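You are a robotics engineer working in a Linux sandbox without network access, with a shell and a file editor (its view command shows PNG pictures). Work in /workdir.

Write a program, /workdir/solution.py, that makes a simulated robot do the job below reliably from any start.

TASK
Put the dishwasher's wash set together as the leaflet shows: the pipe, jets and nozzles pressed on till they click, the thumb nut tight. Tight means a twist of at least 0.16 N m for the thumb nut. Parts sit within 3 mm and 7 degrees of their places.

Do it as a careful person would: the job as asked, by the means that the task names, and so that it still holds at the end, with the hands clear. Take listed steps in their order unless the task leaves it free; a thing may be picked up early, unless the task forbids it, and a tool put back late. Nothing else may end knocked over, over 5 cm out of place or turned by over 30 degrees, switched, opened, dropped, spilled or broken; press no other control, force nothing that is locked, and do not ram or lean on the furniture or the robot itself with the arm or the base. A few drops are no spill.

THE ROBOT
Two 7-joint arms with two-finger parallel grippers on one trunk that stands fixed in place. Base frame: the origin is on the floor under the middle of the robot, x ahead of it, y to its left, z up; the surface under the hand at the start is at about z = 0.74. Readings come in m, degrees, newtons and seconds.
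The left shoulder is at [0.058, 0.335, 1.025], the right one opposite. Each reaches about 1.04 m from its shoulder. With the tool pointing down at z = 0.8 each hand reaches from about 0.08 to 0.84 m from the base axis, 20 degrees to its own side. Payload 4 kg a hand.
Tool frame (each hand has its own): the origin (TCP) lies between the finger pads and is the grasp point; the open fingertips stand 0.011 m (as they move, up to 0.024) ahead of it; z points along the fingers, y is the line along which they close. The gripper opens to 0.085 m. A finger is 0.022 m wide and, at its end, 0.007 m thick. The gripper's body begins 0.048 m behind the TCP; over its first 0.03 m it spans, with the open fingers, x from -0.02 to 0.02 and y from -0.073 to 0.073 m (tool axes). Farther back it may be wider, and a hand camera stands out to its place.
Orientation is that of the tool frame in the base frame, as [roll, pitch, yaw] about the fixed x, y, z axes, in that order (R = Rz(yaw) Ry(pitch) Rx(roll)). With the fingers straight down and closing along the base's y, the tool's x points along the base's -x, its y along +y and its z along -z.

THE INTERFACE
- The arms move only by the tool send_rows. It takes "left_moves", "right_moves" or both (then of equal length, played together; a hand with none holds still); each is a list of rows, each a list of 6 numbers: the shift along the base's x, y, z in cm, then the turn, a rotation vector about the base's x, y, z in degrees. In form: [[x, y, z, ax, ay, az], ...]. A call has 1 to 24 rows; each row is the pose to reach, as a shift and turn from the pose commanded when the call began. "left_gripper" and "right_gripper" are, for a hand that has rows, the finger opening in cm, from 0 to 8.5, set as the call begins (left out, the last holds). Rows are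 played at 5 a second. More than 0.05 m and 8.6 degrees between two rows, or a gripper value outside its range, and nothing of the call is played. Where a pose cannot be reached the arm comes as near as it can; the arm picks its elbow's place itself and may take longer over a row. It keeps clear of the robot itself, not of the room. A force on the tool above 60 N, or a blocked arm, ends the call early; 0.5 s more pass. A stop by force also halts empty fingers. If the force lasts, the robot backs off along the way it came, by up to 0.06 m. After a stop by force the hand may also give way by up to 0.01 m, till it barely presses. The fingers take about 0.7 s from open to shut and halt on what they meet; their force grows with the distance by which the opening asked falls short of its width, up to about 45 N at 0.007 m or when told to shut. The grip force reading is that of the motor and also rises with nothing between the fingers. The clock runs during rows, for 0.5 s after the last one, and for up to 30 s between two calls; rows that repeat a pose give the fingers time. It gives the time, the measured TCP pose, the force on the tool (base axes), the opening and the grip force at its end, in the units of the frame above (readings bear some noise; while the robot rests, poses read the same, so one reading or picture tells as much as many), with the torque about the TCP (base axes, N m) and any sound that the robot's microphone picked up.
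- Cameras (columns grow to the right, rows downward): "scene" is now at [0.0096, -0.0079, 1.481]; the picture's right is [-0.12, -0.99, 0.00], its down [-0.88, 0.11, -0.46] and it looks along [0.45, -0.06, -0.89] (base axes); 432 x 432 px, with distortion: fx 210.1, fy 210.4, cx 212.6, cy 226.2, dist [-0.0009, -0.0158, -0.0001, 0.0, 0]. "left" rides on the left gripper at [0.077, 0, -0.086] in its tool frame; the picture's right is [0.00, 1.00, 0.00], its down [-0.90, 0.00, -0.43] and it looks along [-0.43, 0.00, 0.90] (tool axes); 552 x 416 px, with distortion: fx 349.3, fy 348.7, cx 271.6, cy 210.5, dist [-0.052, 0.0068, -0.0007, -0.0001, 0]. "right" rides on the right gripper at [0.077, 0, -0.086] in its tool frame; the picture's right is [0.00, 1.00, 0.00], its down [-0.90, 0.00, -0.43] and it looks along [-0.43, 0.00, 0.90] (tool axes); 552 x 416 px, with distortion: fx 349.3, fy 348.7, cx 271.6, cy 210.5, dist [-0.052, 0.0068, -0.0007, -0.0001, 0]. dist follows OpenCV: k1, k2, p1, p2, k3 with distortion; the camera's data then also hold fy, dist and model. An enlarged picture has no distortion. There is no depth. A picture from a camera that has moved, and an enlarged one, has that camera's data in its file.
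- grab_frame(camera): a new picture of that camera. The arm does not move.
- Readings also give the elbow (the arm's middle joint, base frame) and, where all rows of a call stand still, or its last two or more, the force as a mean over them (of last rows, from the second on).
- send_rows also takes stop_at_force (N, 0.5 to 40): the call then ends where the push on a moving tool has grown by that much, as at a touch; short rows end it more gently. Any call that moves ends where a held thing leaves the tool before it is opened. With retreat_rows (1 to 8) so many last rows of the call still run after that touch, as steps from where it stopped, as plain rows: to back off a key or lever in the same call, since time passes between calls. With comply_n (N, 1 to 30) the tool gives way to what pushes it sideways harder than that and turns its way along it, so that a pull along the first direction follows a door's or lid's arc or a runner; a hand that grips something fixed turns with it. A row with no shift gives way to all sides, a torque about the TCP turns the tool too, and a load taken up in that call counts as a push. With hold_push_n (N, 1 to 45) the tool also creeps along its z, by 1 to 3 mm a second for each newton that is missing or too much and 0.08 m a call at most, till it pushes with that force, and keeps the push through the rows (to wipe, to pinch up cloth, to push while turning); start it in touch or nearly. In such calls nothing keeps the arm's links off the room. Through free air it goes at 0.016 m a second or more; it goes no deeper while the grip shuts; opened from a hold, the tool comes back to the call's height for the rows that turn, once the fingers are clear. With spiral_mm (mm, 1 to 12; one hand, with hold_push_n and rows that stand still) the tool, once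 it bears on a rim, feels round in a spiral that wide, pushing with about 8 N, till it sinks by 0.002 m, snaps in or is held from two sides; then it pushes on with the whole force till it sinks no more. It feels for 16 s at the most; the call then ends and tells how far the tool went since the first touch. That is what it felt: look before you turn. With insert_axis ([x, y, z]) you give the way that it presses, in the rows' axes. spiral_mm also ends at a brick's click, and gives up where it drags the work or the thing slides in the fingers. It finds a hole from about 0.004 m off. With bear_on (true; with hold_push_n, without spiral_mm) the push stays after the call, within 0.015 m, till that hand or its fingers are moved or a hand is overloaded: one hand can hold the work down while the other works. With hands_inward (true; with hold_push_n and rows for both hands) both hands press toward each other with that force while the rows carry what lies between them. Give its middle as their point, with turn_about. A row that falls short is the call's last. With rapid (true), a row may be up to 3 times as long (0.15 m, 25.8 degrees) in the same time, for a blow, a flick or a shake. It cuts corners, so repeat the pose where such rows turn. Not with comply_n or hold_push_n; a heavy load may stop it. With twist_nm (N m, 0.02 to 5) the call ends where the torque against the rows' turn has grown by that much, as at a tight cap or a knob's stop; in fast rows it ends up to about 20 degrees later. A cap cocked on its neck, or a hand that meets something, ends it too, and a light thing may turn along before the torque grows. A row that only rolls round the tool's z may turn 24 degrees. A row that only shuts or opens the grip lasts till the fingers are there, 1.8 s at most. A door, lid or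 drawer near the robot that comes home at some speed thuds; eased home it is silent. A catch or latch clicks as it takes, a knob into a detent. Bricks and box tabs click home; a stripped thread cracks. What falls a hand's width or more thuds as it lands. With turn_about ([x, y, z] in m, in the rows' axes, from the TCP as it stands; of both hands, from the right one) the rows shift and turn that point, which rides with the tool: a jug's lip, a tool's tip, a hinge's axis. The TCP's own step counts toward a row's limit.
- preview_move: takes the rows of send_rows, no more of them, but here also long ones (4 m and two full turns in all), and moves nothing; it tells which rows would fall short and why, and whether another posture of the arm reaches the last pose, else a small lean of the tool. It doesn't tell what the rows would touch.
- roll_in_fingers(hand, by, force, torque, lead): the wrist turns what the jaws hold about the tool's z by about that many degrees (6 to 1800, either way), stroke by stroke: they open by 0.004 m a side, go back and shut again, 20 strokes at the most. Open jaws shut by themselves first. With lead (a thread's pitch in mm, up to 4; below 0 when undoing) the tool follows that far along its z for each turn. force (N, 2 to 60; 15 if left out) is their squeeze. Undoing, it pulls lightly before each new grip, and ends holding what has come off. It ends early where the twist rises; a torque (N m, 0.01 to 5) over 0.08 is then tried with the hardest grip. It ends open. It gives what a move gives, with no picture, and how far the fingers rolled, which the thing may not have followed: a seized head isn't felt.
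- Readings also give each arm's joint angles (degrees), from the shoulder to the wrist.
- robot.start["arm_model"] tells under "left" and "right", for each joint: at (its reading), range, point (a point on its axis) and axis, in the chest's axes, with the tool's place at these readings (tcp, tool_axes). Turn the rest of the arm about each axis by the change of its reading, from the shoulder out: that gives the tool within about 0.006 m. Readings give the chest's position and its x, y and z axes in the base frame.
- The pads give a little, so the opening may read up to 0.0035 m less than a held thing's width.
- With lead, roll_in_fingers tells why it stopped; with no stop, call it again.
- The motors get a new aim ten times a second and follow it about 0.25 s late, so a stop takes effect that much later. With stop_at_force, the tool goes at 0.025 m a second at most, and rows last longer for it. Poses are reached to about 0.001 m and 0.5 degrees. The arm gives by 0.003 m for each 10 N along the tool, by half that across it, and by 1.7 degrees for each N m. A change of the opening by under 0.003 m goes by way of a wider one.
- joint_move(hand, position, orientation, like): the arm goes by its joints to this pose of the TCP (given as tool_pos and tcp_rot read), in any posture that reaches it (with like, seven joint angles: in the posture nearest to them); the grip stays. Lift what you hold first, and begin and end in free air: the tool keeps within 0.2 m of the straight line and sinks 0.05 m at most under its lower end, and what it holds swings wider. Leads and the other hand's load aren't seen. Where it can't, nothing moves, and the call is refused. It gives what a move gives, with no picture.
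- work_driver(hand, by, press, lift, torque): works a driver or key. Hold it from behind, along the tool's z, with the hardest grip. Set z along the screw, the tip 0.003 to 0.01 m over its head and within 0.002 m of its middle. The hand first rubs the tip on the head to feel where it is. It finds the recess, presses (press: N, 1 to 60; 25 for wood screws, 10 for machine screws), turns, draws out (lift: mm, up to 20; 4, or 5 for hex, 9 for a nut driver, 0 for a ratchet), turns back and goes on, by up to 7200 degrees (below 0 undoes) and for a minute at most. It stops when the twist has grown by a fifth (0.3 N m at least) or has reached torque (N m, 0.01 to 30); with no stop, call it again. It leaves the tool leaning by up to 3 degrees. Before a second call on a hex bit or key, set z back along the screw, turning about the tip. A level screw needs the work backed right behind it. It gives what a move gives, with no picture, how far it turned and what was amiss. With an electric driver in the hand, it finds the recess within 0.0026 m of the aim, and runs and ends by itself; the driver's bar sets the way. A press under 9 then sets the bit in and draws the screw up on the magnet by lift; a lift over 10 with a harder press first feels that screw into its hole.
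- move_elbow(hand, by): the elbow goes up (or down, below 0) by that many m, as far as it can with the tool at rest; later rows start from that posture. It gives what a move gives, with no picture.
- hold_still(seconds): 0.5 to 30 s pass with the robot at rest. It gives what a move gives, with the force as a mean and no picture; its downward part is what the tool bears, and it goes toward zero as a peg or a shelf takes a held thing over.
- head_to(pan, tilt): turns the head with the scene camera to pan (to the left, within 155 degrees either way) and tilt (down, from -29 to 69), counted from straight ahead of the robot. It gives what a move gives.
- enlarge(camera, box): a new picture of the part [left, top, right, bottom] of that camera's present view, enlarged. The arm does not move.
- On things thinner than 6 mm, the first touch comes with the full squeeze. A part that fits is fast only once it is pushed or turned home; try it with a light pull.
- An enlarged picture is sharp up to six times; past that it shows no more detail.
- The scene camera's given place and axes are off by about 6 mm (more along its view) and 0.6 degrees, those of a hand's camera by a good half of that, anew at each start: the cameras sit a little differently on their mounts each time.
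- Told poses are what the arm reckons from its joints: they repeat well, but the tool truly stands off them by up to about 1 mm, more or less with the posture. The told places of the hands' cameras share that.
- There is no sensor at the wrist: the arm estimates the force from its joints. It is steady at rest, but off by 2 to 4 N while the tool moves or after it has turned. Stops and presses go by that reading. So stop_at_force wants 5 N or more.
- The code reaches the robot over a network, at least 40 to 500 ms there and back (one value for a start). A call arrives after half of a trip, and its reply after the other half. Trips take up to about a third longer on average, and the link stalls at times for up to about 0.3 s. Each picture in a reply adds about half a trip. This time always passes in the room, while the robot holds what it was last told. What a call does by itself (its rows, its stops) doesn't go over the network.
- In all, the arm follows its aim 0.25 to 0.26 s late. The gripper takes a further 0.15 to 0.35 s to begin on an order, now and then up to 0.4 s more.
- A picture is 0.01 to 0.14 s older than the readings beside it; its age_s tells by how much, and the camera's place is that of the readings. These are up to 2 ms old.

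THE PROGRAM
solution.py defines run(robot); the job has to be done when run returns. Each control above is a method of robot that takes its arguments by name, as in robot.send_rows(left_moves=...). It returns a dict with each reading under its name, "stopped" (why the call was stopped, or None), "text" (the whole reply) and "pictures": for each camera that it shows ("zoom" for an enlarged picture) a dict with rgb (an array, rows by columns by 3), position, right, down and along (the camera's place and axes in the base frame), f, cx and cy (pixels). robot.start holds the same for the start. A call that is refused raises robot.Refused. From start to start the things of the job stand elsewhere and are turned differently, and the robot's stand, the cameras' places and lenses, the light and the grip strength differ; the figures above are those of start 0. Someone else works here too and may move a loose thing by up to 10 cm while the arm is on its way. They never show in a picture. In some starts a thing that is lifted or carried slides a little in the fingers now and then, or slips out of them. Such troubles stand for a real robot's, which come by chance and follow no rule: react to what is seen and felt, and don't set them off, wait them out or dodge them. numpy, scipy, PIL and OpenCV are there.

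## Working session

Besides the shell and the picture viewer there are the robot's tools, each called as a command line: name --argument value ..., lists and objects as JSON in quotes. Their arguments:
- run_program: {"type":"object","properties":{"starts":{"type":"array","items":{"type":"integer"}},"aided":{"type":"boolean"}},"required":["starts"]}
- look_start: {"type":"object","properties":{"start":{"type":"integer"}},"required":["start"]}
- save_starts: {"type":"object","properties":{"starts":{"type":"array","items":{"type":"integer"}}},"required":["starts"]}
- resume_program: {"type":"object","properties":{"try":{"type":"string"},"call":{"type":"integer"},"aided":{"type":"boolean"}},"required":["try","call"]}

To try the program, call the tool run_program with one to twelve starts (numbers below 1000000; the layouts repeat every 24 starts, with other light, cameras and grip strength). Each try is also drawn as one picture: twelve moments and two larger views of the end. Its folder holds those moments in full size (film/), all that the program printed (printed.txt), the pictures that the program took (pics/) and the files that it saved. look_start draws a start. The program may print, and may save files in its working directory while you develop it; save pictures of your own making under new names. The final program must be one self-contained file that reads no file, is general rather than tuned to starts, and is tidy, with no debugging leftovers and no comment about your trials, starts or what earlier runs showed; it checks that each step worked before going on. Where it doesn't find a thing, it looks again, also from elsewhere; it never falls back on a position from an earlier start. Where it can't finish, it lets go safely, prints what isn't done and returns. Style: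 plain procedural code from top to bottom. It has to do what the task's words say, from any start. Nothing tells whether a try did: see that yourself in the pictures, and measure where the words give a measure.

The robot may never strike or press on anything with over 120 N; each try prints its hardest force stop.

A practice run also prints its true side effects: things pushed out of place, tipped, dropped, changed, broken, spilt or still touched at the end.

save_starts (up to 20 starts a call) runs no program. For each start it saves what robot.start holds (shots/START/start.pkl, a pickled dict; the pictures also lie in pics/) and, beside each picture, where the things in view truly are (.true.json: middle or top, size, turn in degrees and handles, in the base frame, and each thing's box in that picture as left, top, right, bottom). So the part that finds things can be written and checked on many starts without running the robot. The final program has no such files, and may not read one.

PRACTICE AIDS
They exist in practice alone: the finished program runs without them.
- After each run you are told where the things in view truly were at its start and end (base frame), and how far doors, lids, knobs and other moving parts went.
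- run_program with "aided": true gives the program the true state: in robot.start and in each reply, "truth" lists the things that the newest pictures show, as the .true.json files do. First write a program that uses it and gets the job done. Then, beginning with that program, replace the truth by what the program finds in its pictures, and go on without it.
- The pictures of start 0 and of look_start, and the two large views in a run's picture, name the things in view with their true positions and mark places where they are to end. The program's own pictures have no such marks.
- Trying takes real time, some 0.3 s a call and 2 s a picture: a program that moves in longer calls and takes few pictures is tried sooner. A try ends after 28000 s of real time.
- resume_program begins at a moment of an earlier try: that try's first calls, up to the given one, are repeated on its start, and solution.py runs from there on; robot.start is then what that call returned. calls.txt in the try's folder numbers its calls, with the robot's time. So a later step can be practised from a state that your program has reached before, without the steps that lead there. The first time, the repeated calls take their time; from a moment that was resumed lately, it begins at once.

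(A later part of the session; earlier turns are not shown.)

```bash
cd /workdir; cat src/3_finding.py src/4_motion.py
```

```text
# ---------------------------------------------------------------- finding things by colour

def colour_masks(view):
    """Masks of the job's colours, judged against the green table under the same light."""
    rgb = cv2.GaussianBlur(view["rgb"].astype(np.float32), (0, 0), 1.0) + 4
    red, blue = np.log(rgb[..., 0] / rgb[..., 1]), np.log(rgb[..., 2] / rgb[..., 1])
    green = (red + blue < -0.27) & (red < 0.03) & (blue > -0.45) & (blue < -0.05)
    if green.mean() < 0.01:
        return None
    red, blue = red - np.median(red[green]), blue - np.median(blue[green])
    light = rgb[..., 1] / np.median(rgb[..., 1][green])
    masks = dict(red=(red > 0.7) & (blue > -0.45), blue=(blue > 0.38) & (red < 0.08), yellow=blue < -0.45)
    plain = ~(masks["red"] | masks["blue"] | masks["yellow"])
    neutral = plain & (red + blue > 0.16) & (red < 0.45)
    masks.update(steel=neutral, white=neutral & (light > 0.85), grey=neutral | plain & (light < 0.35),
                 black=neutral & (light < 0.75) | plain & (light < 0.42))
    masks["table"] = (np.abs(red + blue) < 0.15) & (np.abs(red - blue) < 0.2)
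    return masks


def find_table(view):
    """The table's frame, with x pointing away from the robot, and its half depth and half width."""
    masks = colour_masks(view)
    if masks is None:
        return None
    top = cv2.morphologyEx(masks["table"].astype(np.uint8), cv2.MORPH_OPEN, np.ones((5, 5)))
    _, labels, stats, _ = cv2.connectedComponentsWithStats(top)
    areas = np.append(0, stats[1:, cv2.CC_STAT_AREA])
    points = back_project(view, np.argwhere(areas[labels] > 0.1 * areas.max())[::3, ::-1], TABLE_Z)[:, :2]
    points = points[np.linalg.norm(points, axis=1) < 1.6].astype(np.float32)
    if len(points) < 300:
        return None
    middle, (depth, width), yaw = cv2.minAreaRect(points)
    if depth > width:
        depth, width, yaw = width, depth, yaw + 90
    yaw = heading(middle) + wrap(yaw - heading(middle), 180)
    return frame((*middle, TABLE_Z), yaw), np.array([depth, width]) / 2


def table_spots(step, border):
    place, half = world["table"]
    xs, ys = (np.arange(border - extent, extent - border, step) for extent in half)
    return moved(place, np.stack(np.meshgrid(xs, ys, 0), -1).reshape(-1, 3))


def scan_table():
    """One large, sharp view of the whole table, pieced together from enlarged head pictures."""
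    whole = take_picture("scene")
    world["table"] = find_table(whole) or world["table"]
    size = np.array(whole["size"])
    spots = table_spots(0.03, 0)
    pixels = np.clip(project(whole, np.vstack([spots, spots + [0, 0, 0.06]])), 0, size)
    low, high = pixels.min(0), pixels.max(0)
    zoom = 3.2
    side = size[0] / zoom
    mosaic = dict(whole, f=zoom * whole["f"], centre=zoom * (whole["centre"] - low), size=tuple(map(int, zoom * (high - low))))
    tiles = [whole]
    for x in between([low[0] - 3], [max(low[0], high[0] - side) + 3], side - 8)[:, 0]:
        column = pixels[(pixels[:, 0] >= x) & (pixels[:, 0] <= x + side), 1]
        for y in np.arange(column.max() + 3, column.min() + 8, 8 - side):
            corner = np.clip([x, y - side], 0, size - side)
            tiles.append(take_picture("scene", [*corner, *(corner + side)]))
    mosaic["rgb"] = np.zeros((*mosaic["size"][::-1], 3), np.uint8)
    for tile in tiles:
        scale = mosaic["f"] / tile["f"]
        warp = np.column_stack([scale * np.eye(2), mosaic["centre"] - scale * tile["centre"]])
        cv2.warpAffine(tile["rgb"], warp, mosaic["size"], mosaic["rgb"], borderMode=cv2.BORDER_TRANSPARENT)
    return mosaic


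def best_match(view, field, inside, outsides, spots, yaws):
    """The place where the inside points are on the field's +1 and each set of outside points on its -1."""
    if not len(spots):
        return -1.0, None
    probes = np.vstack([inside, *outsides])
    weights = np.concatenate([np.full(len(inside), 0.5 / len(inside))]
                             + [np.full(len(points), -0.5 / len(points) / len(outsides)) for points in outsides])

    def scores(spots, stride):
        return np.array([sample(field, project(view, spots[:, None] + moved(frame(yaw=yaw), probes[::stride]))) @ weights[::stride]
                         for yaw in yaws])

    spots = spots[np.argsort(scores(spots, 5).max(0))[-100:]]
    table = scores(spots, 1)
    yaw, spot = np.unravel_index(table.argmax(), table.shape)
    return table.max(), frame(spots[spot], yaws[yaw])


def signed(mask, sight):
    return cv2.GaussianBlur(2 * mask.astype(np.float32) - 1, (0, 0), 1.2) * sight


def spots_on(view, field, step, height):
    """The spots of the table above which the field is set at this height."""
    spots = table_spots(step, 0.01)
    return spots[sample(field, project(view, spots[:, None] + [0, 0, height]))[:, 0] > 0.3]


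def find_plate(view, masks):
    field = signed(masks["steel"], open_sight(view))
    inside = np.vstack([rectangle_outline(157, 87, 0, 20), rectangle_outline(135, 40, 0, 20)[-20:]])[:, 0]
    outsides = [rectangle_outline(175, 105, 0, 20)[:, 0], np.vstack([circle_outline(11, 0, hole, 6) for hole in HOLES])[:, 0]]
    spots = spots_on(view, cv2.dilate(field, np.ones((15, 15))), 0.008, PLATE_HEIGHT) + [0, 0, PLATE_HEIGHT]
    score, place = best_match(view, field, inside, outsides, spots, np.arange(0, 360, 4))
    dbg("plate score", score)  #dbg
    if score < 0.5:
        return None
    guesses = [guess @ frame(yaw=yaw) for guess in spread_out(place, 0.008, 0.002) for yaw in range(-3, 4)]
    return fit_place(view, in_sight(view, plate_outline(), place), guesses, [0.003, 0.003, 0, 0, 0, 1])[0]


def find_leaflet(view, masks):
    sight = open_sight(view, solids_of(of_kind("plate", True)), 0.004)
    field = signed(~masks["table"], sight)
    inside = on_leaflet(np.linspace(-203, 203, 15), [8, 40, 80, 160])
    outsides = [on_leaflet(np.linspace(-200, 200, 30), -9), on_leaflet([-222, 222], np.arange(5, 120, 10))]
    yaws = heading(world["table"][0][:, 0]) + np.arange(-30, 31, 2)
    score, place = best_match(view, field, inside, outsides, spots_on(view, field, 0.008, 0.06), yaws)
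    dbg("leaflet score", score)  #dbg
    if score < 0.45:
        return None
    a, b, c, d = on_leaflet([-212, 212], [0, 303]) / MM
    outline = np.vstack([line_outline(*ends, 8) for ends in [(a, b), (a, c), (b, d), (c, d)]])
    guesses = [guess @ frame(yaw=yaw) for guess in spread_out(place, 0.015, 0.003) for yaw in range(-3, 4)]
    return fit_place(view, in_sight(view, outline, place), guesses, [0.003, 0.003, 0, 0, 0, 1])[0]


def match_arm(view, field, kind):
    length, near, far, top = PARTS[kind]["bar"]
    rails = [np.vstack([between((end * 28, side * (near + out), top), (end * (length - 12), side * (far + out), top), 10)
                        for end in (-1, 1) for side in (-1, 1)]) * MM for out in (-4, 8)]
    beyond = np.array([(end * (length + x), 0, top) for end in (-1, 1) for x in (4, 8, 12, 16)]) * MM
    hub = circle_outline(PARTS[kind]["marks"][0][0] - 4, PARTS[kind]["marks"][0][1], count=12)[:, 0]
    spots = spots_on(view, cv2.dilate(field, np.ones((11, 11))), 0.004, top * MM)
    return best_match(view, field, np.vstack([rails[0], hub]), [np.vstack([rails[1], beyond])], spots, np.arange(0, 180, 2))


def match_upright(view, field, kind, blob):
    middle = np.vstack(SOLIDS[kind])[:, 2].max() / 2
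    spots = back_project(view, blob[::1 + len(blob) // 400], table_height() + middle) - [0, 0, middle]
    spots = spots[(np.abs(moved(np.linalg.inv(world["table"][0]), spots)[:, :2]) < world["table"][1] - 0.012).all(1)]
    if not len(spots):
        return -1.0, None
    spot = spots.mean(0)
    centre = project(view, spot + [0, 0, middle])
    rim = project(view, spot + silhouette(view, body_of(kind), frame(spot), 24)[:, 0]) - centre
    band = unit(rim) * (1.5 + 0.002 * pixels_per_metre(view, spot))
    inside, outside = (back_project(view, centre + offsets, spot[2] + middle) - spot
                       for offsets in (np.vstack([rim - 0.6 * band, 0.6 * rim[::2]]), rim + band))
    return best_match(view, field, inside, [outside], spots, [0])


def find_parts(view, masks, sight):
    """The loose parts that this view shows, as (kind, place, score)."""
    found, sight = [], sight.copy()
    for kind in ARMS:
        if world["needed"][kind]:
            score, place = match_arm(view, signed(masks["steel"], sight), kind)
            dbg_note(kind, score, place)  #dbg
            if score > 0.7:
                found.append((kind, place, score))
            blank_out(sight, view, solids_of([dict(kind=kind, place=place)] if score > 0.7 else of_kind(kind, False)), 0.003)
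    matches = []
    on_table = blank_out(np.ones_like(sight), view, [np.vstack([table_spots(0.02, -0.02) + [0, 0, z] for z in (0, 0.07)])]) < sight
    for kind, part in PARTS.items():
        if kind not in ARMS and world["needed"][kind]:
            field = signed(ndimage.binary_fill_holes(masks[part["colour"]] & on_table), sight)
            count, labels, stats, _ = cv2.connectedComponentsWithStats((field > 0.2).astype(np.uint8))
            matches += [(*match_upright(view, field, kind, np.argwhere(labels == i)[:, ::-1]), kind)
                        for i in range(1, count) if stats[i, cv2.CC_STAT_AREA] > 20]
    for score, place, kind in sorted(matches, key=lambda match: -match[0]):
        taken = sum(other[0] == kind for other in found)
        if score > 0.45: dbg_note(kind, score, place)  #dbg
        if score > 0.6 and taken < world["needed"][kind]:
            solids = solids_of([dict(kind=kind, place=place)])
            if sample(sight, project(view, np.vstack(solids))).mean() > 0.5:
                found.append((kind, place, score))
                blank_out(sight, view, solids)
    return found


def note_parts(view):
    """Bring the list of loose parts up to date with what this view shows."""
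    masks = colour_masks(view)
    if masks is None:
        return
    sight = open_sight(view, solids_of([thing for thing in world["things"] if thing["seated"]]), 0.003)
    for thing in world["things"]:
        if not thing["seated"] and sample(masks["table"] * sight, project(view, np.vstack(solids_of([thing])))).mean() > 0.75:
            forget(thing)
    for kind, place, score in find_parts(view, masks, sight):
        known = nearest_loose(kind, place, 2 * radius_of(kind))
        if known is None or score >= known["score"]:
            forget(known)
            remember(kind, turn_to_handle(view, place) if kind == "basket" else place, score=score)
    for kind, count in world["needed"].items():
        for thing in sorted(of_kind(kind, False)[::-1], key=lambda thing: -thing["score"])[count:]:
            if count < 2 or thing["score"] < SURE:
                forget(thing)
    dbg_things(view)  #dbg


def turn_to_handle(view, place):
    """A basket's place, turned so that its x runs along the handle."""
    outline = np.vstack([rectangle_outline(HANDLE[0], HANDLE[1], HANDLE[3], 2), circle_outline(27.7, 38)])
    guesses = [guess @ frame(yaw=yaw) for guess in spread_out(place, 0.003, 0.001) for yaw in range(0, 180, 4)]
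    blur = max(0.8, 0.7 * MM * pixels_per_metre(view, place[:3, 3]))
    return guesses[np.argmax(edge_agreement(view, outline, guesses, blur))]


# ---------------------------------------------------------------- reach, clearance and moves

def arm_shape(hand, poses):
    """The likely elbow and wrist for these poses, and the forearm's direction in the tool's axes."""
    up, tilt, side = np.array([0, 0, 1.0]), np.radians(poses[..., 4:]), toward(poses[..., 3])
    axes = [side * np.cos(tilt) + up * np.sin(tilt), toward(poses[..., 3] - 90), side * np.sin(tilt) - up * np.cos(tilt)]
    wrist = poses[..., :3] - WRIST_TO_TCP * axes[2]
    reach = np.linalg.norm(wrist - SHOULDER[hand], axis=-1, keepdims=True)
    line = (wrist - SHOULDER[hand]) / reach
    left = unit(np.cross(up, line))
    along = np.minimum((UPPER_ARM ** 2 - FOREARM ** 2 + reach ** 2) / (2 * reach), UPPER_ARM)
    swivel = 0.94 * np.cross(line, left) + 0.34 * SIDE[hand] * left
    elbow = SHOULDER[hand] + along * line + np.sqrt(UPPER_ARM ** 2 - along ** 2) * swivel
    return elbow, wrist, np.array([(unit(wrist - elbow) * axis).sum(-1) for axis in axes])


def strain(hand, poses):
    """0 for an easy pose, 1 where the arm nears one of its limits."""
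    elbow, wrist, forearm = arm_shape(hand, poses)
    line = wrist - SHOULDER[hand]
    reach, roll, bend = np.linalg.norm(line, axis=-1), heading(forearm), np.degrees(np.arccos(forearm[2]))
    twist = np.abs(wrap(roll - poses[..., 3] + heading(line.T)))
    lean = ((elbow - SHOULDER[hand]) * toward(heading(line.T))).sum(-1)
    ranges = [(reach, 0.66, 0.726), (reach, 0.33, 0.262), (np.abs(roll), 120, 158), (bend, 100, 114),
              (bend, 32, 16), (twist, 50, 90), (lean, 0.09, 0.02), (-SIDE[hand] * heading(line.T), 55, 80)]
    return np.maximum(0, np.max([(value - easy) / (limit - easy) for value, easy, limit in ranges], axis=0))


def obstacles(*without):
    things = [thing for thing in world["things"] if not any(thing is other for other in without)]
    points = np.vstack([np.zeros((0, 3))] + solids_of(things))
    return points[np.unique(np.round(points / 0.004) @ [1, 1e3, 1e6], return_index=True)[1]]


def box_distance(points, place, boxes):
    local = (points - place[:3, 3]) @ place[:3, :3]
    near = local[((local > boxes[:, 0].min(0) - AMPLE_ROOM) & (local < boxes[:, 1].max(0) + AMPLE_ROOM)).all(1)].T[:, None]
    low, high = boxes.transpose(1, 2, 0)[..., None]
    return np.maximum(low - near, near - high).max(0).min(initial=AMPLE_ROOM)


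def clearance(hand, poses, gap, points, load=None):
    """For each pose, the room between the hand, its forearm and its load and everything else."""
    boxes, rooms = hand_boxes(gap), []
    to_table, (depth, width) = np.linalg.inv(world["table"][0]), world["table"][1]
    for pose, elbow, wrist in zip(poses, *arm_shape(hand, np.array(poses))[:2]):
        tool = tool_frame(pose)
        x, y, z = moved(to_table @ tool, corners(boxes[2:]).reshape(-1, 3)).T
        slope = np.degrees(np.arcsin(unit(elbow - wrist)[2]))
        forearm = np.array([[(0, -0.05, -0.05), (FOREARM, 0.05, 0.05)]])
        room = [box_distance(points, tool, boxes), box_distance(points, frame(wrist, heading(elbow - wrist), slope), forearm),
                z.min() + 0.004, depth + WALL_GAP - x.max(), width + WALL_GAP - np.abs(y).max()]
        if load:
            room.append(box_distance(points, tool @ load["hold"], bounds_of(load["kind"])))
        rooms.append(min(room))
    return np.array(rooms)


def turn_between(a, b):
    return Rotation.from_matrix(b[:3, :3] @ a[:3, :3].T).as_rotvec(degrees=True)


def aim_of(hand):
    return pose_of(world["aim"][hand])


def send(hand, poses, gap=None, **options):
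    """Play these poses as rows, and keep track of the pose that the arm has been told to hold."""
    start = world["aim"][hand]
    options[hand + "_moves"] = [np.append(100 * (pose[:3] - start[:3, 3]), turn_between(start, tool_frame(pose))).tolist()
                                for pose in poses]
    if gap is not None:
        options[hand + "_gripper"] = float(100 * gap)
    reply = command("send_rows", **options)
    world["aim"][hand] = tool_frame(poses[-1])
    if "hold_push_n" in options:
        world["aim"][hand] = tool_now(hand)
    elif reply["stopped"]:
        path = np.array([pose_of(start), *poses])
        path[:, 3] = np.unwrap(path[:, 3], period=360)
        path = np.linspace(path[:-1], path[1:], 100).reshape(-1, 5)
        miss = np.linalg.norm(wrap(path - pose_of(tool_now(hand))) * [1, 1, 1, MM, MM], axis=1)
        world["aim"][hand] = tool_frame(path[miss.argmin()])
    return reply


def trim_aim(hand):
    """At rest in free air the tool stands where it was told to, give or take a little noise."""
    aim, tool = world["aim"][hand], tool_now(hand)
    shift, turn = tool[:3, 3] - aim[:3, 3], turn_between(aim, tool)
    aim[:3, 3] += shift * (1 if np.linalg.norm(shift) > 1.2 * MM else 0.25)
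    aim[:3, :3] = nudge(turn=turn * (1 if np.linalg.norm(turn) > 0.9 else 0.25))[:3, :3] @ aim[:3, :3]


def straight(start, goal, step=0.025):
    """The rows of a straight move."""
    change = wrap(goal - start)
    rows = 1 + int(max(np.linalg.norm(change[:3]) / step, np.linalg.norm(change[3:]) / 7))
    return [start + change * (i + 1) / rows for i in range(rows)]


def glide(hand, goal, **options):
    return send(hand, straight(aim_of(hand), goal), **options)


def swing_hand(hand, by, step=7.6, sink=0.0, **options):
    """Turn the hand about the spindle."""
    shares = np.linspace(0, 1, 2 + min(23, int(abs(by) / step)))[1:]
    return send(hand, [pose_of(about_spindle(hand, by * share, -sink * share) @ world["aim"][hand]) for share in shares], **options)


def set_gap(hand, gap):
    return send(hand, [aim_of(hand)], gap)


def to_polar(hand, pose, roll=None):
    """A pose as the wrist's bearing and distance from the shoulder, height, relative yaw and tilt."""
    _, wrist, forearm = arm_shape(hand, pose)
    line = wrist - SHOULDER[hand]
    roll = heading(forearm) if roll is None else roll
    return np.array([heading(line), np.hypot(*line[:2]), pose[2], roll + wrap(pose[3] - heading(line) - roll), pose[4]])


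def from_polar(hand, polar, reach=0.7255):
    """The poses for these polar values, drawn in where the arm would fall short."""
    bearing, distance, height, yaw, tilt = np.transpose(polar)
    rise = height + WRIST_TO_TCP * np.cos(np.radians(tilt)) - SHOULDER[hand][2]
    distance = np.minimum(distance, np.sqrt(reach ** 2 - rise ** 2))
    lean = WRIST_TO_TCP * np.sin(np.radians(tilt))
    x, y, _ = (SHOULDER[hand] + distance[:, None] * toward(bearing) + lean[:, None] * toward(bearing + yaw)).T
    return np.column_stack([x, y, height, bearing + yaw, tilt])


def route(hand, knots):
    """Poses through these polar knots, three to a row."""
    polar = np.vstack([np.linspace(a, b, 40) for a, b in zip(knots, knots[1:])])
    change = np.diff(from_polar(hand, polar), axis=0)
    rows = np.maximum(np.linalg.norm(change[:, :3], axis=1) / 0.044, np.linalg.norm(change[:, 3:], axis=1) / 7.8)
    rows = np.append(0, np.cumsum(rows + 1e-9))
    stops = np.linspace(0, rows[-1], 3 * int(np.ceil(rows[-1])) + 1)
    return from_polar(hand, np.column_stack([np.interp(stops, rows, values) for values in polar.T]))


def find_route(hand, goal, gap, load):
    """The shortest of a family of routes that keeps clear of everything known."""
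    start, roll = aim_of(hand), wrist_roll(hand)
    first, last = to_polar(hand, start, roll), to_polar(hand, goal)
    routes = [route(hand, [first, last])]
    for back in (0, 0.08):
        ends = [to_polar(hand, pose - [*(back * tool_frame(pose)[:3, 2]), 0, 0], near)
                for pose, near in [(start, roll), (goal, last[3])]]
        lowest = max(ends[0][2], ends[1][2])
        for height in np.arange(lowest, max(lowest + 0.01, TABLE_Z + 0.38), 0.035):
            for distance in (0.8, 0.58, 0.45):
                tops = [np.array([end[0], min(end[1], distance), height, *end[3:]]) for end in ends]
                routes.append(route(hand, [first, ends[0], *tops, ends[1], last]))
    other = other_hand(hand)
    points = np.vstack([obstacles(), *arm_surface(other, reading(other, "elbow"), tool_now(other))])
    best = np.inf, None
    for poses in sorted(routes, key=len):
        cost = len(poses) / 3 + 60 * max(0, strain(hand, poses).max() - max(1.0, strain(hand, start)))
        if cost < best[0]:
            room = clearance(hand, poses, gap, points, load)
            wanted = [0.8 * room[i] + 0.1 * np.linalg.norm(poses[:, :3] - poses[i, :3], axis=1) for i in (0, -1)]
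            cost += 3000 * max(0, np.max(np.minimum(np.minimum(*wanted), 0.9 * AMPLE_ROOM) - room))
            if cost < best[0]:
                best = cost, poses
                dbg_room = room.min()  #dbg
    dbg("route", hand, len(best[1]) // 3, "cost", best[0], "room", dbg_room * 1000, "strain", strain(hand, best[1]).max(), "to", goal)  #dbg
    return best[1]


def other_hand(hand):
    return "right" if hand == "left" else "left"


def travel(hand, goal, gap=None, load=None):
    """Go to a pose through free air; tells whether the hand got there."""
    poses = find_route(hand, goal, max(gap or 0, reading(hand, "finger_gap")), load)
    rows = [poses[1], *poses[3:-1:3], poses[-2], goal, goal]
    for part in np.array_split(rows, 1 + (len(rows) - 1) // 22):
        stopped = send(hand, part, gap)["stopped"]
        if stopped:
            break
    trim_aim(hand)
    return not stopped and np.linalg.norm(tool_now(hand)[:3, 3] - goal[:3]) < 0.004


def park(hand):
    """Swing the arm aside, to where it hides least of the table from the head camera."""
    eye = frame((0, 0, 1.48), heading(world["table"][0][:, 3]), 40) * [1, -1, -1, 1]
    view = dict(frame=eye, f=100, centre=np.array([150, 150]))
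    spots = project(view, table_spots(0.05, 0.05))
    ahead = heading(world["table"][0][:3, 3] - SHOULDER[hand])
    yaw = np.clip(wrist_roll(hand), -100, 100)
    swings = np.arange(30, 121, 10)
    poses = from_polar(hand, [(ahead + SIDE[hand] * swing, 0.37, TABLE_Z + 0.29, yaw, 0) for swing in swings])
    costs = swings / 1000 + 100 * (AMPLE_ROOM - clearance(hand, poses, WIDE_OPEN, obstacles()))
    for i, pose in enumerate(poses):
        arm = arm_surface(hand, arm_shape(hand, pose)[0], tool_frame(pose))
        costs[i] += 1 - sample(blank_out(np.ones((300, 300), np.float32), view, arm), spots).mean()
    travel(hand, poses[costs.argmin()], WIDE_OPEN)
    world["parked"].add(hand)


def bring_in(hand):
    """Give this hand the table to itself."""
    if other_hand(hand) not in world["parked"]:
        park(other_hand(hand))
    world["parked"].discard(hand)


def park_both():
    for hand in SIDE:
        if hand not in world["parked"]:
            park(hand)
```

```bash
cd /workdir; cat src/5_survey.py src/6_planning.py
```

```text
# ---------------------------------------------------------------- surveying and measuring

def viewpoint(hand, points, distance, yaws, tilts=(-10, 5, 20, 35, 48), solids=()):
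    """The pose from which the hand camera sees most of these points, and the share that it sees."""
    target, polar = points.mean(0), []
    for yaw in heading(target - SHOULDER[hand]) + np.array(yaws):
        for tilt in tilts:
            for way in (distance, distance + 0.06):
                camera = hand_view(hand, tool_frame([0, 0, 0, yaw, tilt]))["frame"]
                polar.append(to_polar(hand, np.array([*(target - moved(camera, (0, -0.15 * way, way))), yaw, tilt])))
    poses = from_polar(hand, polar, 0.7)
    poses = poses[strain(hand, poses) < 0.9]
    best, things = (-1.0, None), obstacles()
    for pose in poses:
        view = hand_view(hand, tool_frame(pose))
        ray = view["frame"][:3, 3] - target
        score = sample(open_sight(view, solids), project(view, points)).mean()
        score -= 0.05 * strain(hand, pose) + 0.3 * (1 - unit(ray)[2]) + abs(np.linalg.norm(ray) - distance)
        if score > best[0] and clearance(hand, [pose], WIDE_OPEN, things)[0] > 0.025:
            best = score, pose
    return best


def calibrate(hand):
    """Look at the plate from several sides to learn where it is and how the hand camera sits."""
    bring_in(hand)
    turn = np.sign(wrist_roll(hand)) or 1
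    views = []
    for yaw, tilts, end in [(115, (-10, 5), 1), (40, (30, 42), -1), (-40, (15, 30, 42), 1), (-115, (-10, 5), -1)]:
        points = moved(world["plate"], plate_outline()[:, 0] * [0.7, 1, 1] + [0.06 * end, 0, 0])
        score, pose = viewpoint(hand, points, 0.33, turn * yaw + np.array([-20, 0, 20]), tilts)
        dbg("view", hand, score, pose)  #dbg
        if score > 0 and travel(hand, pose, WIDE_OPEN):
            views.append(take_picture(hand))
    if not views:
        return views
    fits = [fit_place(view, in_sight(view, plate_outline(), world["plate"]), spread_out(world["plate"], 0.03, 0.002),
                      [0.003, 0.003, 0.004, 0, 0, 1]) for view in views]
    plate = max(fits, key=lambda fit: fit[1])[0]
    plate[:3, 3] = [*np.median([place[:2, 3] for place, _ in fits], axis=0), TABLE_Z + PLATE_HEIGHT]
    outlines = [in_sight(view, plate_outline(), plate) for view in views]

    def segments(x):
        return [project(corrected(view, x[4:]), moved(plate @ frame(x[:3], x[3]), outline)) for view, outline in zip(views, outlines)]

    spread = [0.005, 0.005, 0.002, 1] + [0.004, 0.004, 0.006] + [0.5] * 3 + [0.1] * 3
    x, quality = fit_edges(views, segments, spread, [12, 8, 5, 3, 2, 1.5, 1.5])
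    dbg("calibrated", hand, len(views), "q", quality, plate @ frame(x[:3], x[3]), x[4:7] * 1000, x[7:], [round(f[1], 2) for f in fits])  #dbg
    if quality > 0.6:
        world["correction"][hand], world["plate_for"][hand] = x[4:], plate @ frame(x[:3], x[3])
    return [corrected(view) for view in views]


def correct_head_camera(view, seen):
    """Correct the head camera, which saw the plate at this place, by where the plate truly is."""
    start = world["correction"]["scene"] + np.pad((world["plate"] - seen)[:3, 3] @ view["frame"][:3, :3], (0, 6))
    outline = moved(world["plate"], in_sight(view, plate_outline(), seen))
    x, quality = fit_edges([view], lambda x: [project(corrected(view, start + x), outline)],
                           [0.012] * 3 + [0.7] * 3 + [0] * 3, [6, 4, 2, 1.5, 1.5])
    dbg("head", quality, (start + x)[:3] * 1000, x[3:6])  #dbg
    world["correction"]["scene"] = start + x if quality > 0.6 else start
    return corrected(view)


def face_table():
    """Turn the head to the middle of the table, searching for it if need be."""
    for pan in (None, 0, 60, -60):
        if pan is not None:
            command("head_to", pan=pan, tilt=50)
        world["table"] = find_table(take_picture("scene"))
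        if world["table"]:
            command("head_to", pan=float(heading(world["table"][0][:, 3])), tilt=54)
            return True
    return False


def note_fixtures(view, masks):
    world["things"] = []
    remember("plate", world["plate"], True)
    leaflet = find_leaflet(view, masks)
    if leaflet is not None:
        remember("leaflet", leaflet, True)
    note_seated()


def survey():
    """Find the table, the plate, the leaflet and the parts, and calibrate all three cameras."""
    for _ in range(3):
        if not face_table():
            continue
        world["parked"].clear()
        park_both()
        view = scan_table()
        masks = colour_masks(view)
        seen = find_plate(view, masks)
        if seen is None:
            continue
        world["plate"] = seen
        note_fixtures(view, masks)
        far, near = sorted(SIDE, key=lambda hand: -np.linalg.norm(SHOULDER[hand] - seen[:3, 3]))
        views = calibrate(far) + calibrate(near)
        if near in world["plate_for"]:
            world["plate"] = world["plate_for"][near]
            view = correct_head_camera(view, seen)
            note_fixtures(view, masks)
            for view in [view, *views]:
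                note_parts(view)
            return True
    return False


# ---------------------------------------------------------------- planning grips

def grips(kind):
    """The ways to hold a part, as (cost, width, tool frame in the part's frame), the best first."""
    width, height = PARTS[kind]["grip"]
    ways = [(0, width, 0, height, 0)]
    if kind == "basket":
        ways += [(2, 55, 0, 31, yaw) for yaw in range(0, 180, 20)]
    if kind in ARMS:
        length, near, far, top = PARTS[kind]["bar"]
        ways += [(0.8, width, 0, height, side * PARTS[kind]["slant"]) for side in (-1, 1)]
        ways += [(cost + 0.7, width, 0, height + 6, yaw) for cost, *_, yaw in ways]
        ways += [(3 + abs(x) / 30, 2 * np.interp(abs(x), [26, length], [near, far]), x, top - 10, 0) for x in (-95, -35, 35, 95)]
    result = []
    for cost, width, x, height, yaw in ways:
        for tilt in (0, 10, -10, 20, -20, 28, -28, 36, 44):
            sine, cosine = np.sin(np.radians(abs(tilt))), np.cos(np.radians(tilt))
            aside = 6 * np.clip(tilt / 30, -1, 1)
            contact = tool_frame([x * MM, 0, (height + (11 - abs(aside)) * sine + 4 * cosine) * MM, yaw, tilt])
            result.append((cost + abs(tilt) / 22, width * MM, contact @ frame((aside * MM, 0, 4 * MM - fingertip(width * MM)))))
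    return sorted(result, key=lambda grip: grip[0])


def seat_of(hand, kind, index):
    if kind in CARRIER:
        near, far = PARTS[CARRIER[kind]]["studs"]
        stud = frame(((-near, near, -far, far)[index] * MM, 0, 0))
        return on_plate(hand, SPINDLE, PARTS[kind]["seat"], world["swing"][CARRIER[kind]]) @ stud
    xy = HOLES[index] if kind == "basket" else SOCKET if kind == "pipe" else SPINDLE
    return on_plate(hand, xy, PARTS[kind]["seat"], world["swing"].get(kind, 0))


def note_seated():
    """Put the seated parts where the plate and the swing of the arms have them now."""
    world["things"] = [thing for thing in world["things"] if not thing["seated"] or thing["kind"] not in PARTS]
    for kind, index in world["done"]:
        remember(kind, seat_of(None, kind, index), True)
    world["needed"] = {kind: sum(step[0] == kind for step in STEPS if step not in world["done"]) for kind in PARTS}


def is_round(kind):
    return kind != "basket" and kind not in ARMS


def table_site(place, points):
    """A site is where a part is taken or put: its place, the obstacles, how far the hand has to
    rise straight up from there, and the heights from which the part may be let go."""
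    return dict(place=place, points=points, rise=HOVER, drops=[0.0])


def seat_site(kind, index):
    carrier = of_kind(CARRIER[kind], True)[0] if kind in CARRIER else None
    slides = not PARTS[kind].get("clicks") and kind != "nut"
    return dict(place=seat_of(None, kind, index), points=obstacles(carrier), rise=(PARTS[kind]["entry"] + 25) * MM,
                drops=np.arange(0, 0.36 * PARTS[kind]["entry"] if slides else 1, 4) * MM)


def within_reach(hand, kind, site, grip):
    spins = range(0, 360, 15 if is_round(kind) else 180)
    tools = [site["place"] @ frame(yaw=spin) @ grip for spin in spins]
    poses = np.array([pose_of(tool) for tool in tools])
    effort = np.maximum(strain(hand, poses), strain(hand, raised(poses, site["rise"])))
    return [(cost, pose) for cost, pose in zip(effort, poses) if cost < 1]


def with_room(hand, site, width, options):
    """Those of the (cost, pose) options where the hand has room, as (cost, pose, drop)."""
    result, gap = [], width + FINGER_PLAY
    for cost, pose in options:
        drop = next((drop for drop in site["drops"] if clearance(hand, [raised(pose, drop)], gap, site["points"]) > 0.003), None)
        if drop is not None:
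            way = [raised(pose, height) for height in np.linspace(drop, site["rise"], 4)]
            room = clearance(hand, way, gap, site["points"])
            if room.min() > 0.003:
                result.append((cost + 1.5 * max(0, 1 - room.min() / 0.012) + 1 - room.mean() / AMPLE_ROOM, pose, drop))
    return result


def plan_move(kind, source, target):
    """The easiest way for one hand to take a part from one site to the other, or None."""
    best = dict(cost=np.inf)
    for grip_cost, width, grip in grips(kind):
        for hand in SIDE:
            base = grip_cost + 0.2 * (hand in world["parked"])
            picks, puts = (within_reach(hand, kind, site, grip) for site in (source, target))
            if base >= best["cost"] or not picks or not puts:
                continue
            picks = with_room(hand, source, width, picks)
            puts = with_room(hand, target, width, puts) if picks else []
            rolls = [[to_polar(hand, option[1])[3] for option in options] for options in (picks, puts)]
            for (pick_cost, pick, _), pick_roll in zip(picks, rolls[0]):
                for (put_cost, put, drop), put_roll in zip(puts, rolls[1]):
                    cost = base + pick_cost + put_cost + (abs(pick_roll - wrist_roll(hand)) + abs(put_roll - pick_roll)) / 600
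                    if cost < best["cost"]:
                        best = dict(cost=cost, hand=hand, width=width, pick=pick, put=put, drop=drop, source=source, target=target)
    return best if "hand" in best else None


def free_places(kind, points, near, far):
    """Free places on the table that suit the hand nearer to each of two points, the best first."""
    spots = table_spots(0.04, 0.06)
    spots[:, 2] = table_height()
    cost = 0.3 * np.linalg.norm(spots - near, axis=1)
    for point in (near, far):
        shoulder = min(SHOULDER.values(), key=lambda shoulder: np.linalg.norm(shoulder - point))
        cost += 10 * (np.linalg.norm((spots - shoulder)[:, :2], axis=1) - 0.5) ** 2
    to_table = np.linalg.inv(world["table"][0])
    for spot in spots[np.argsort(cost)]:
        for yaw in (0,) if is_round(kind) else range(0, 180, 30):
            place = frame(spot, yaw)
            on_table = (np.abs(moved(to_table @ place, corners(bounds_of(kind)))[..., :2]) < world["table"][1] - 0.02).all()
            column = bounds_of(kind) + [(-0.015, -0.015, 0), (0.015, 0.015, 0.3)]
            if on_table and box_distance(points, place, column) == AMPLE_ROOM:
                yield place


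def plan_relay(kind, source, seat):
    """A move to a place on the table from where the part can be seated."""
    plans = []
    for _, place in zip(range(90), free_places(kind, source["points"], source["place"][:3, 3], seat["place"][:3, 3])):
        stop = table_site(place, source["points"])
        first = plan_move(kind, source, stop)
        second = first and plan_move(kind, stop, seat)
        if second:
            plans.append(dict(first, cost=first["cost"] + second["cost"], relay=True))
            if len(plans) == 6:
                break
    return min(plans, key=lambda plan: plan["cost"], default=None)


def plan_swing(kind):
    """A grip on one of the outer jets or nozzles, by which its arm can be turned, or None."""
    sites = [table_site(thing["place"], obstacles(thing, *of_kind(CARRIER[kind], True))) for thing in of_kind(kind, True)[2:]]
    return min(filter(None, [plan_move(kind, site, site) for site in sites]), key=lambda plan: plan["cost"], default=None)


def plan_strokes():
    """The hand, the first pose and the sweep of the longest strokes that turn the nut, or None."""
    points, plans = obstacles(*of_kind("nut", True)), []
    for hand in SIDE:
        for cost, width, grip in grips("nut"):
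            poses = np.array([pose_of(seat_of(hand, "nut", 0) @ frame(yaw=-yaw) @ grip) for yaw in range(0, 360, 5)])
            effort = np.maximum(strain(hand, poses), strain(hand, raised(poses, 0.04)))
            effort += clearance(hand, poses, width + FINGER_PLAY, points) < 0.003
            for sweep in (45, 90, 135, 180):
                worst = np.max([np.roll(effort, -i) for i in range(sweep // 5 + 3)], axis=0)
                if worst.min() < 0.9:
                    plans.append((cost + 2 * worst.min() + 300 / sweep + (hand in world["parked"]), hand, poses[worst.argmin()], sweep))
    return min(plans, key=lambda plan: plan[0])[1:] if plans else None


def plan_step(kind, index):
    """Choose a loose part for this seat and plan its move, by way of the table if need be."""
    seat = seat_site(kind, index)
    things = sorted(of_kind(kind, False), key=lambda thing: np.linalg.norm((thing["place"] - seat["place"])[:2, 3]))
    for planner in (plan_move, plan_relay):
        for thing in things:
            plan = planner(kind, table_site(thing["place"], obstacles(thing)), seat)
            if plan:
                dbg("plan", plan["hand"], "relay" * ("relay" in plan), plan["cost"], plan["width"], plan["pick"], plan["put"], plan["drop"])  #dbg
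                return plan
    return None
```

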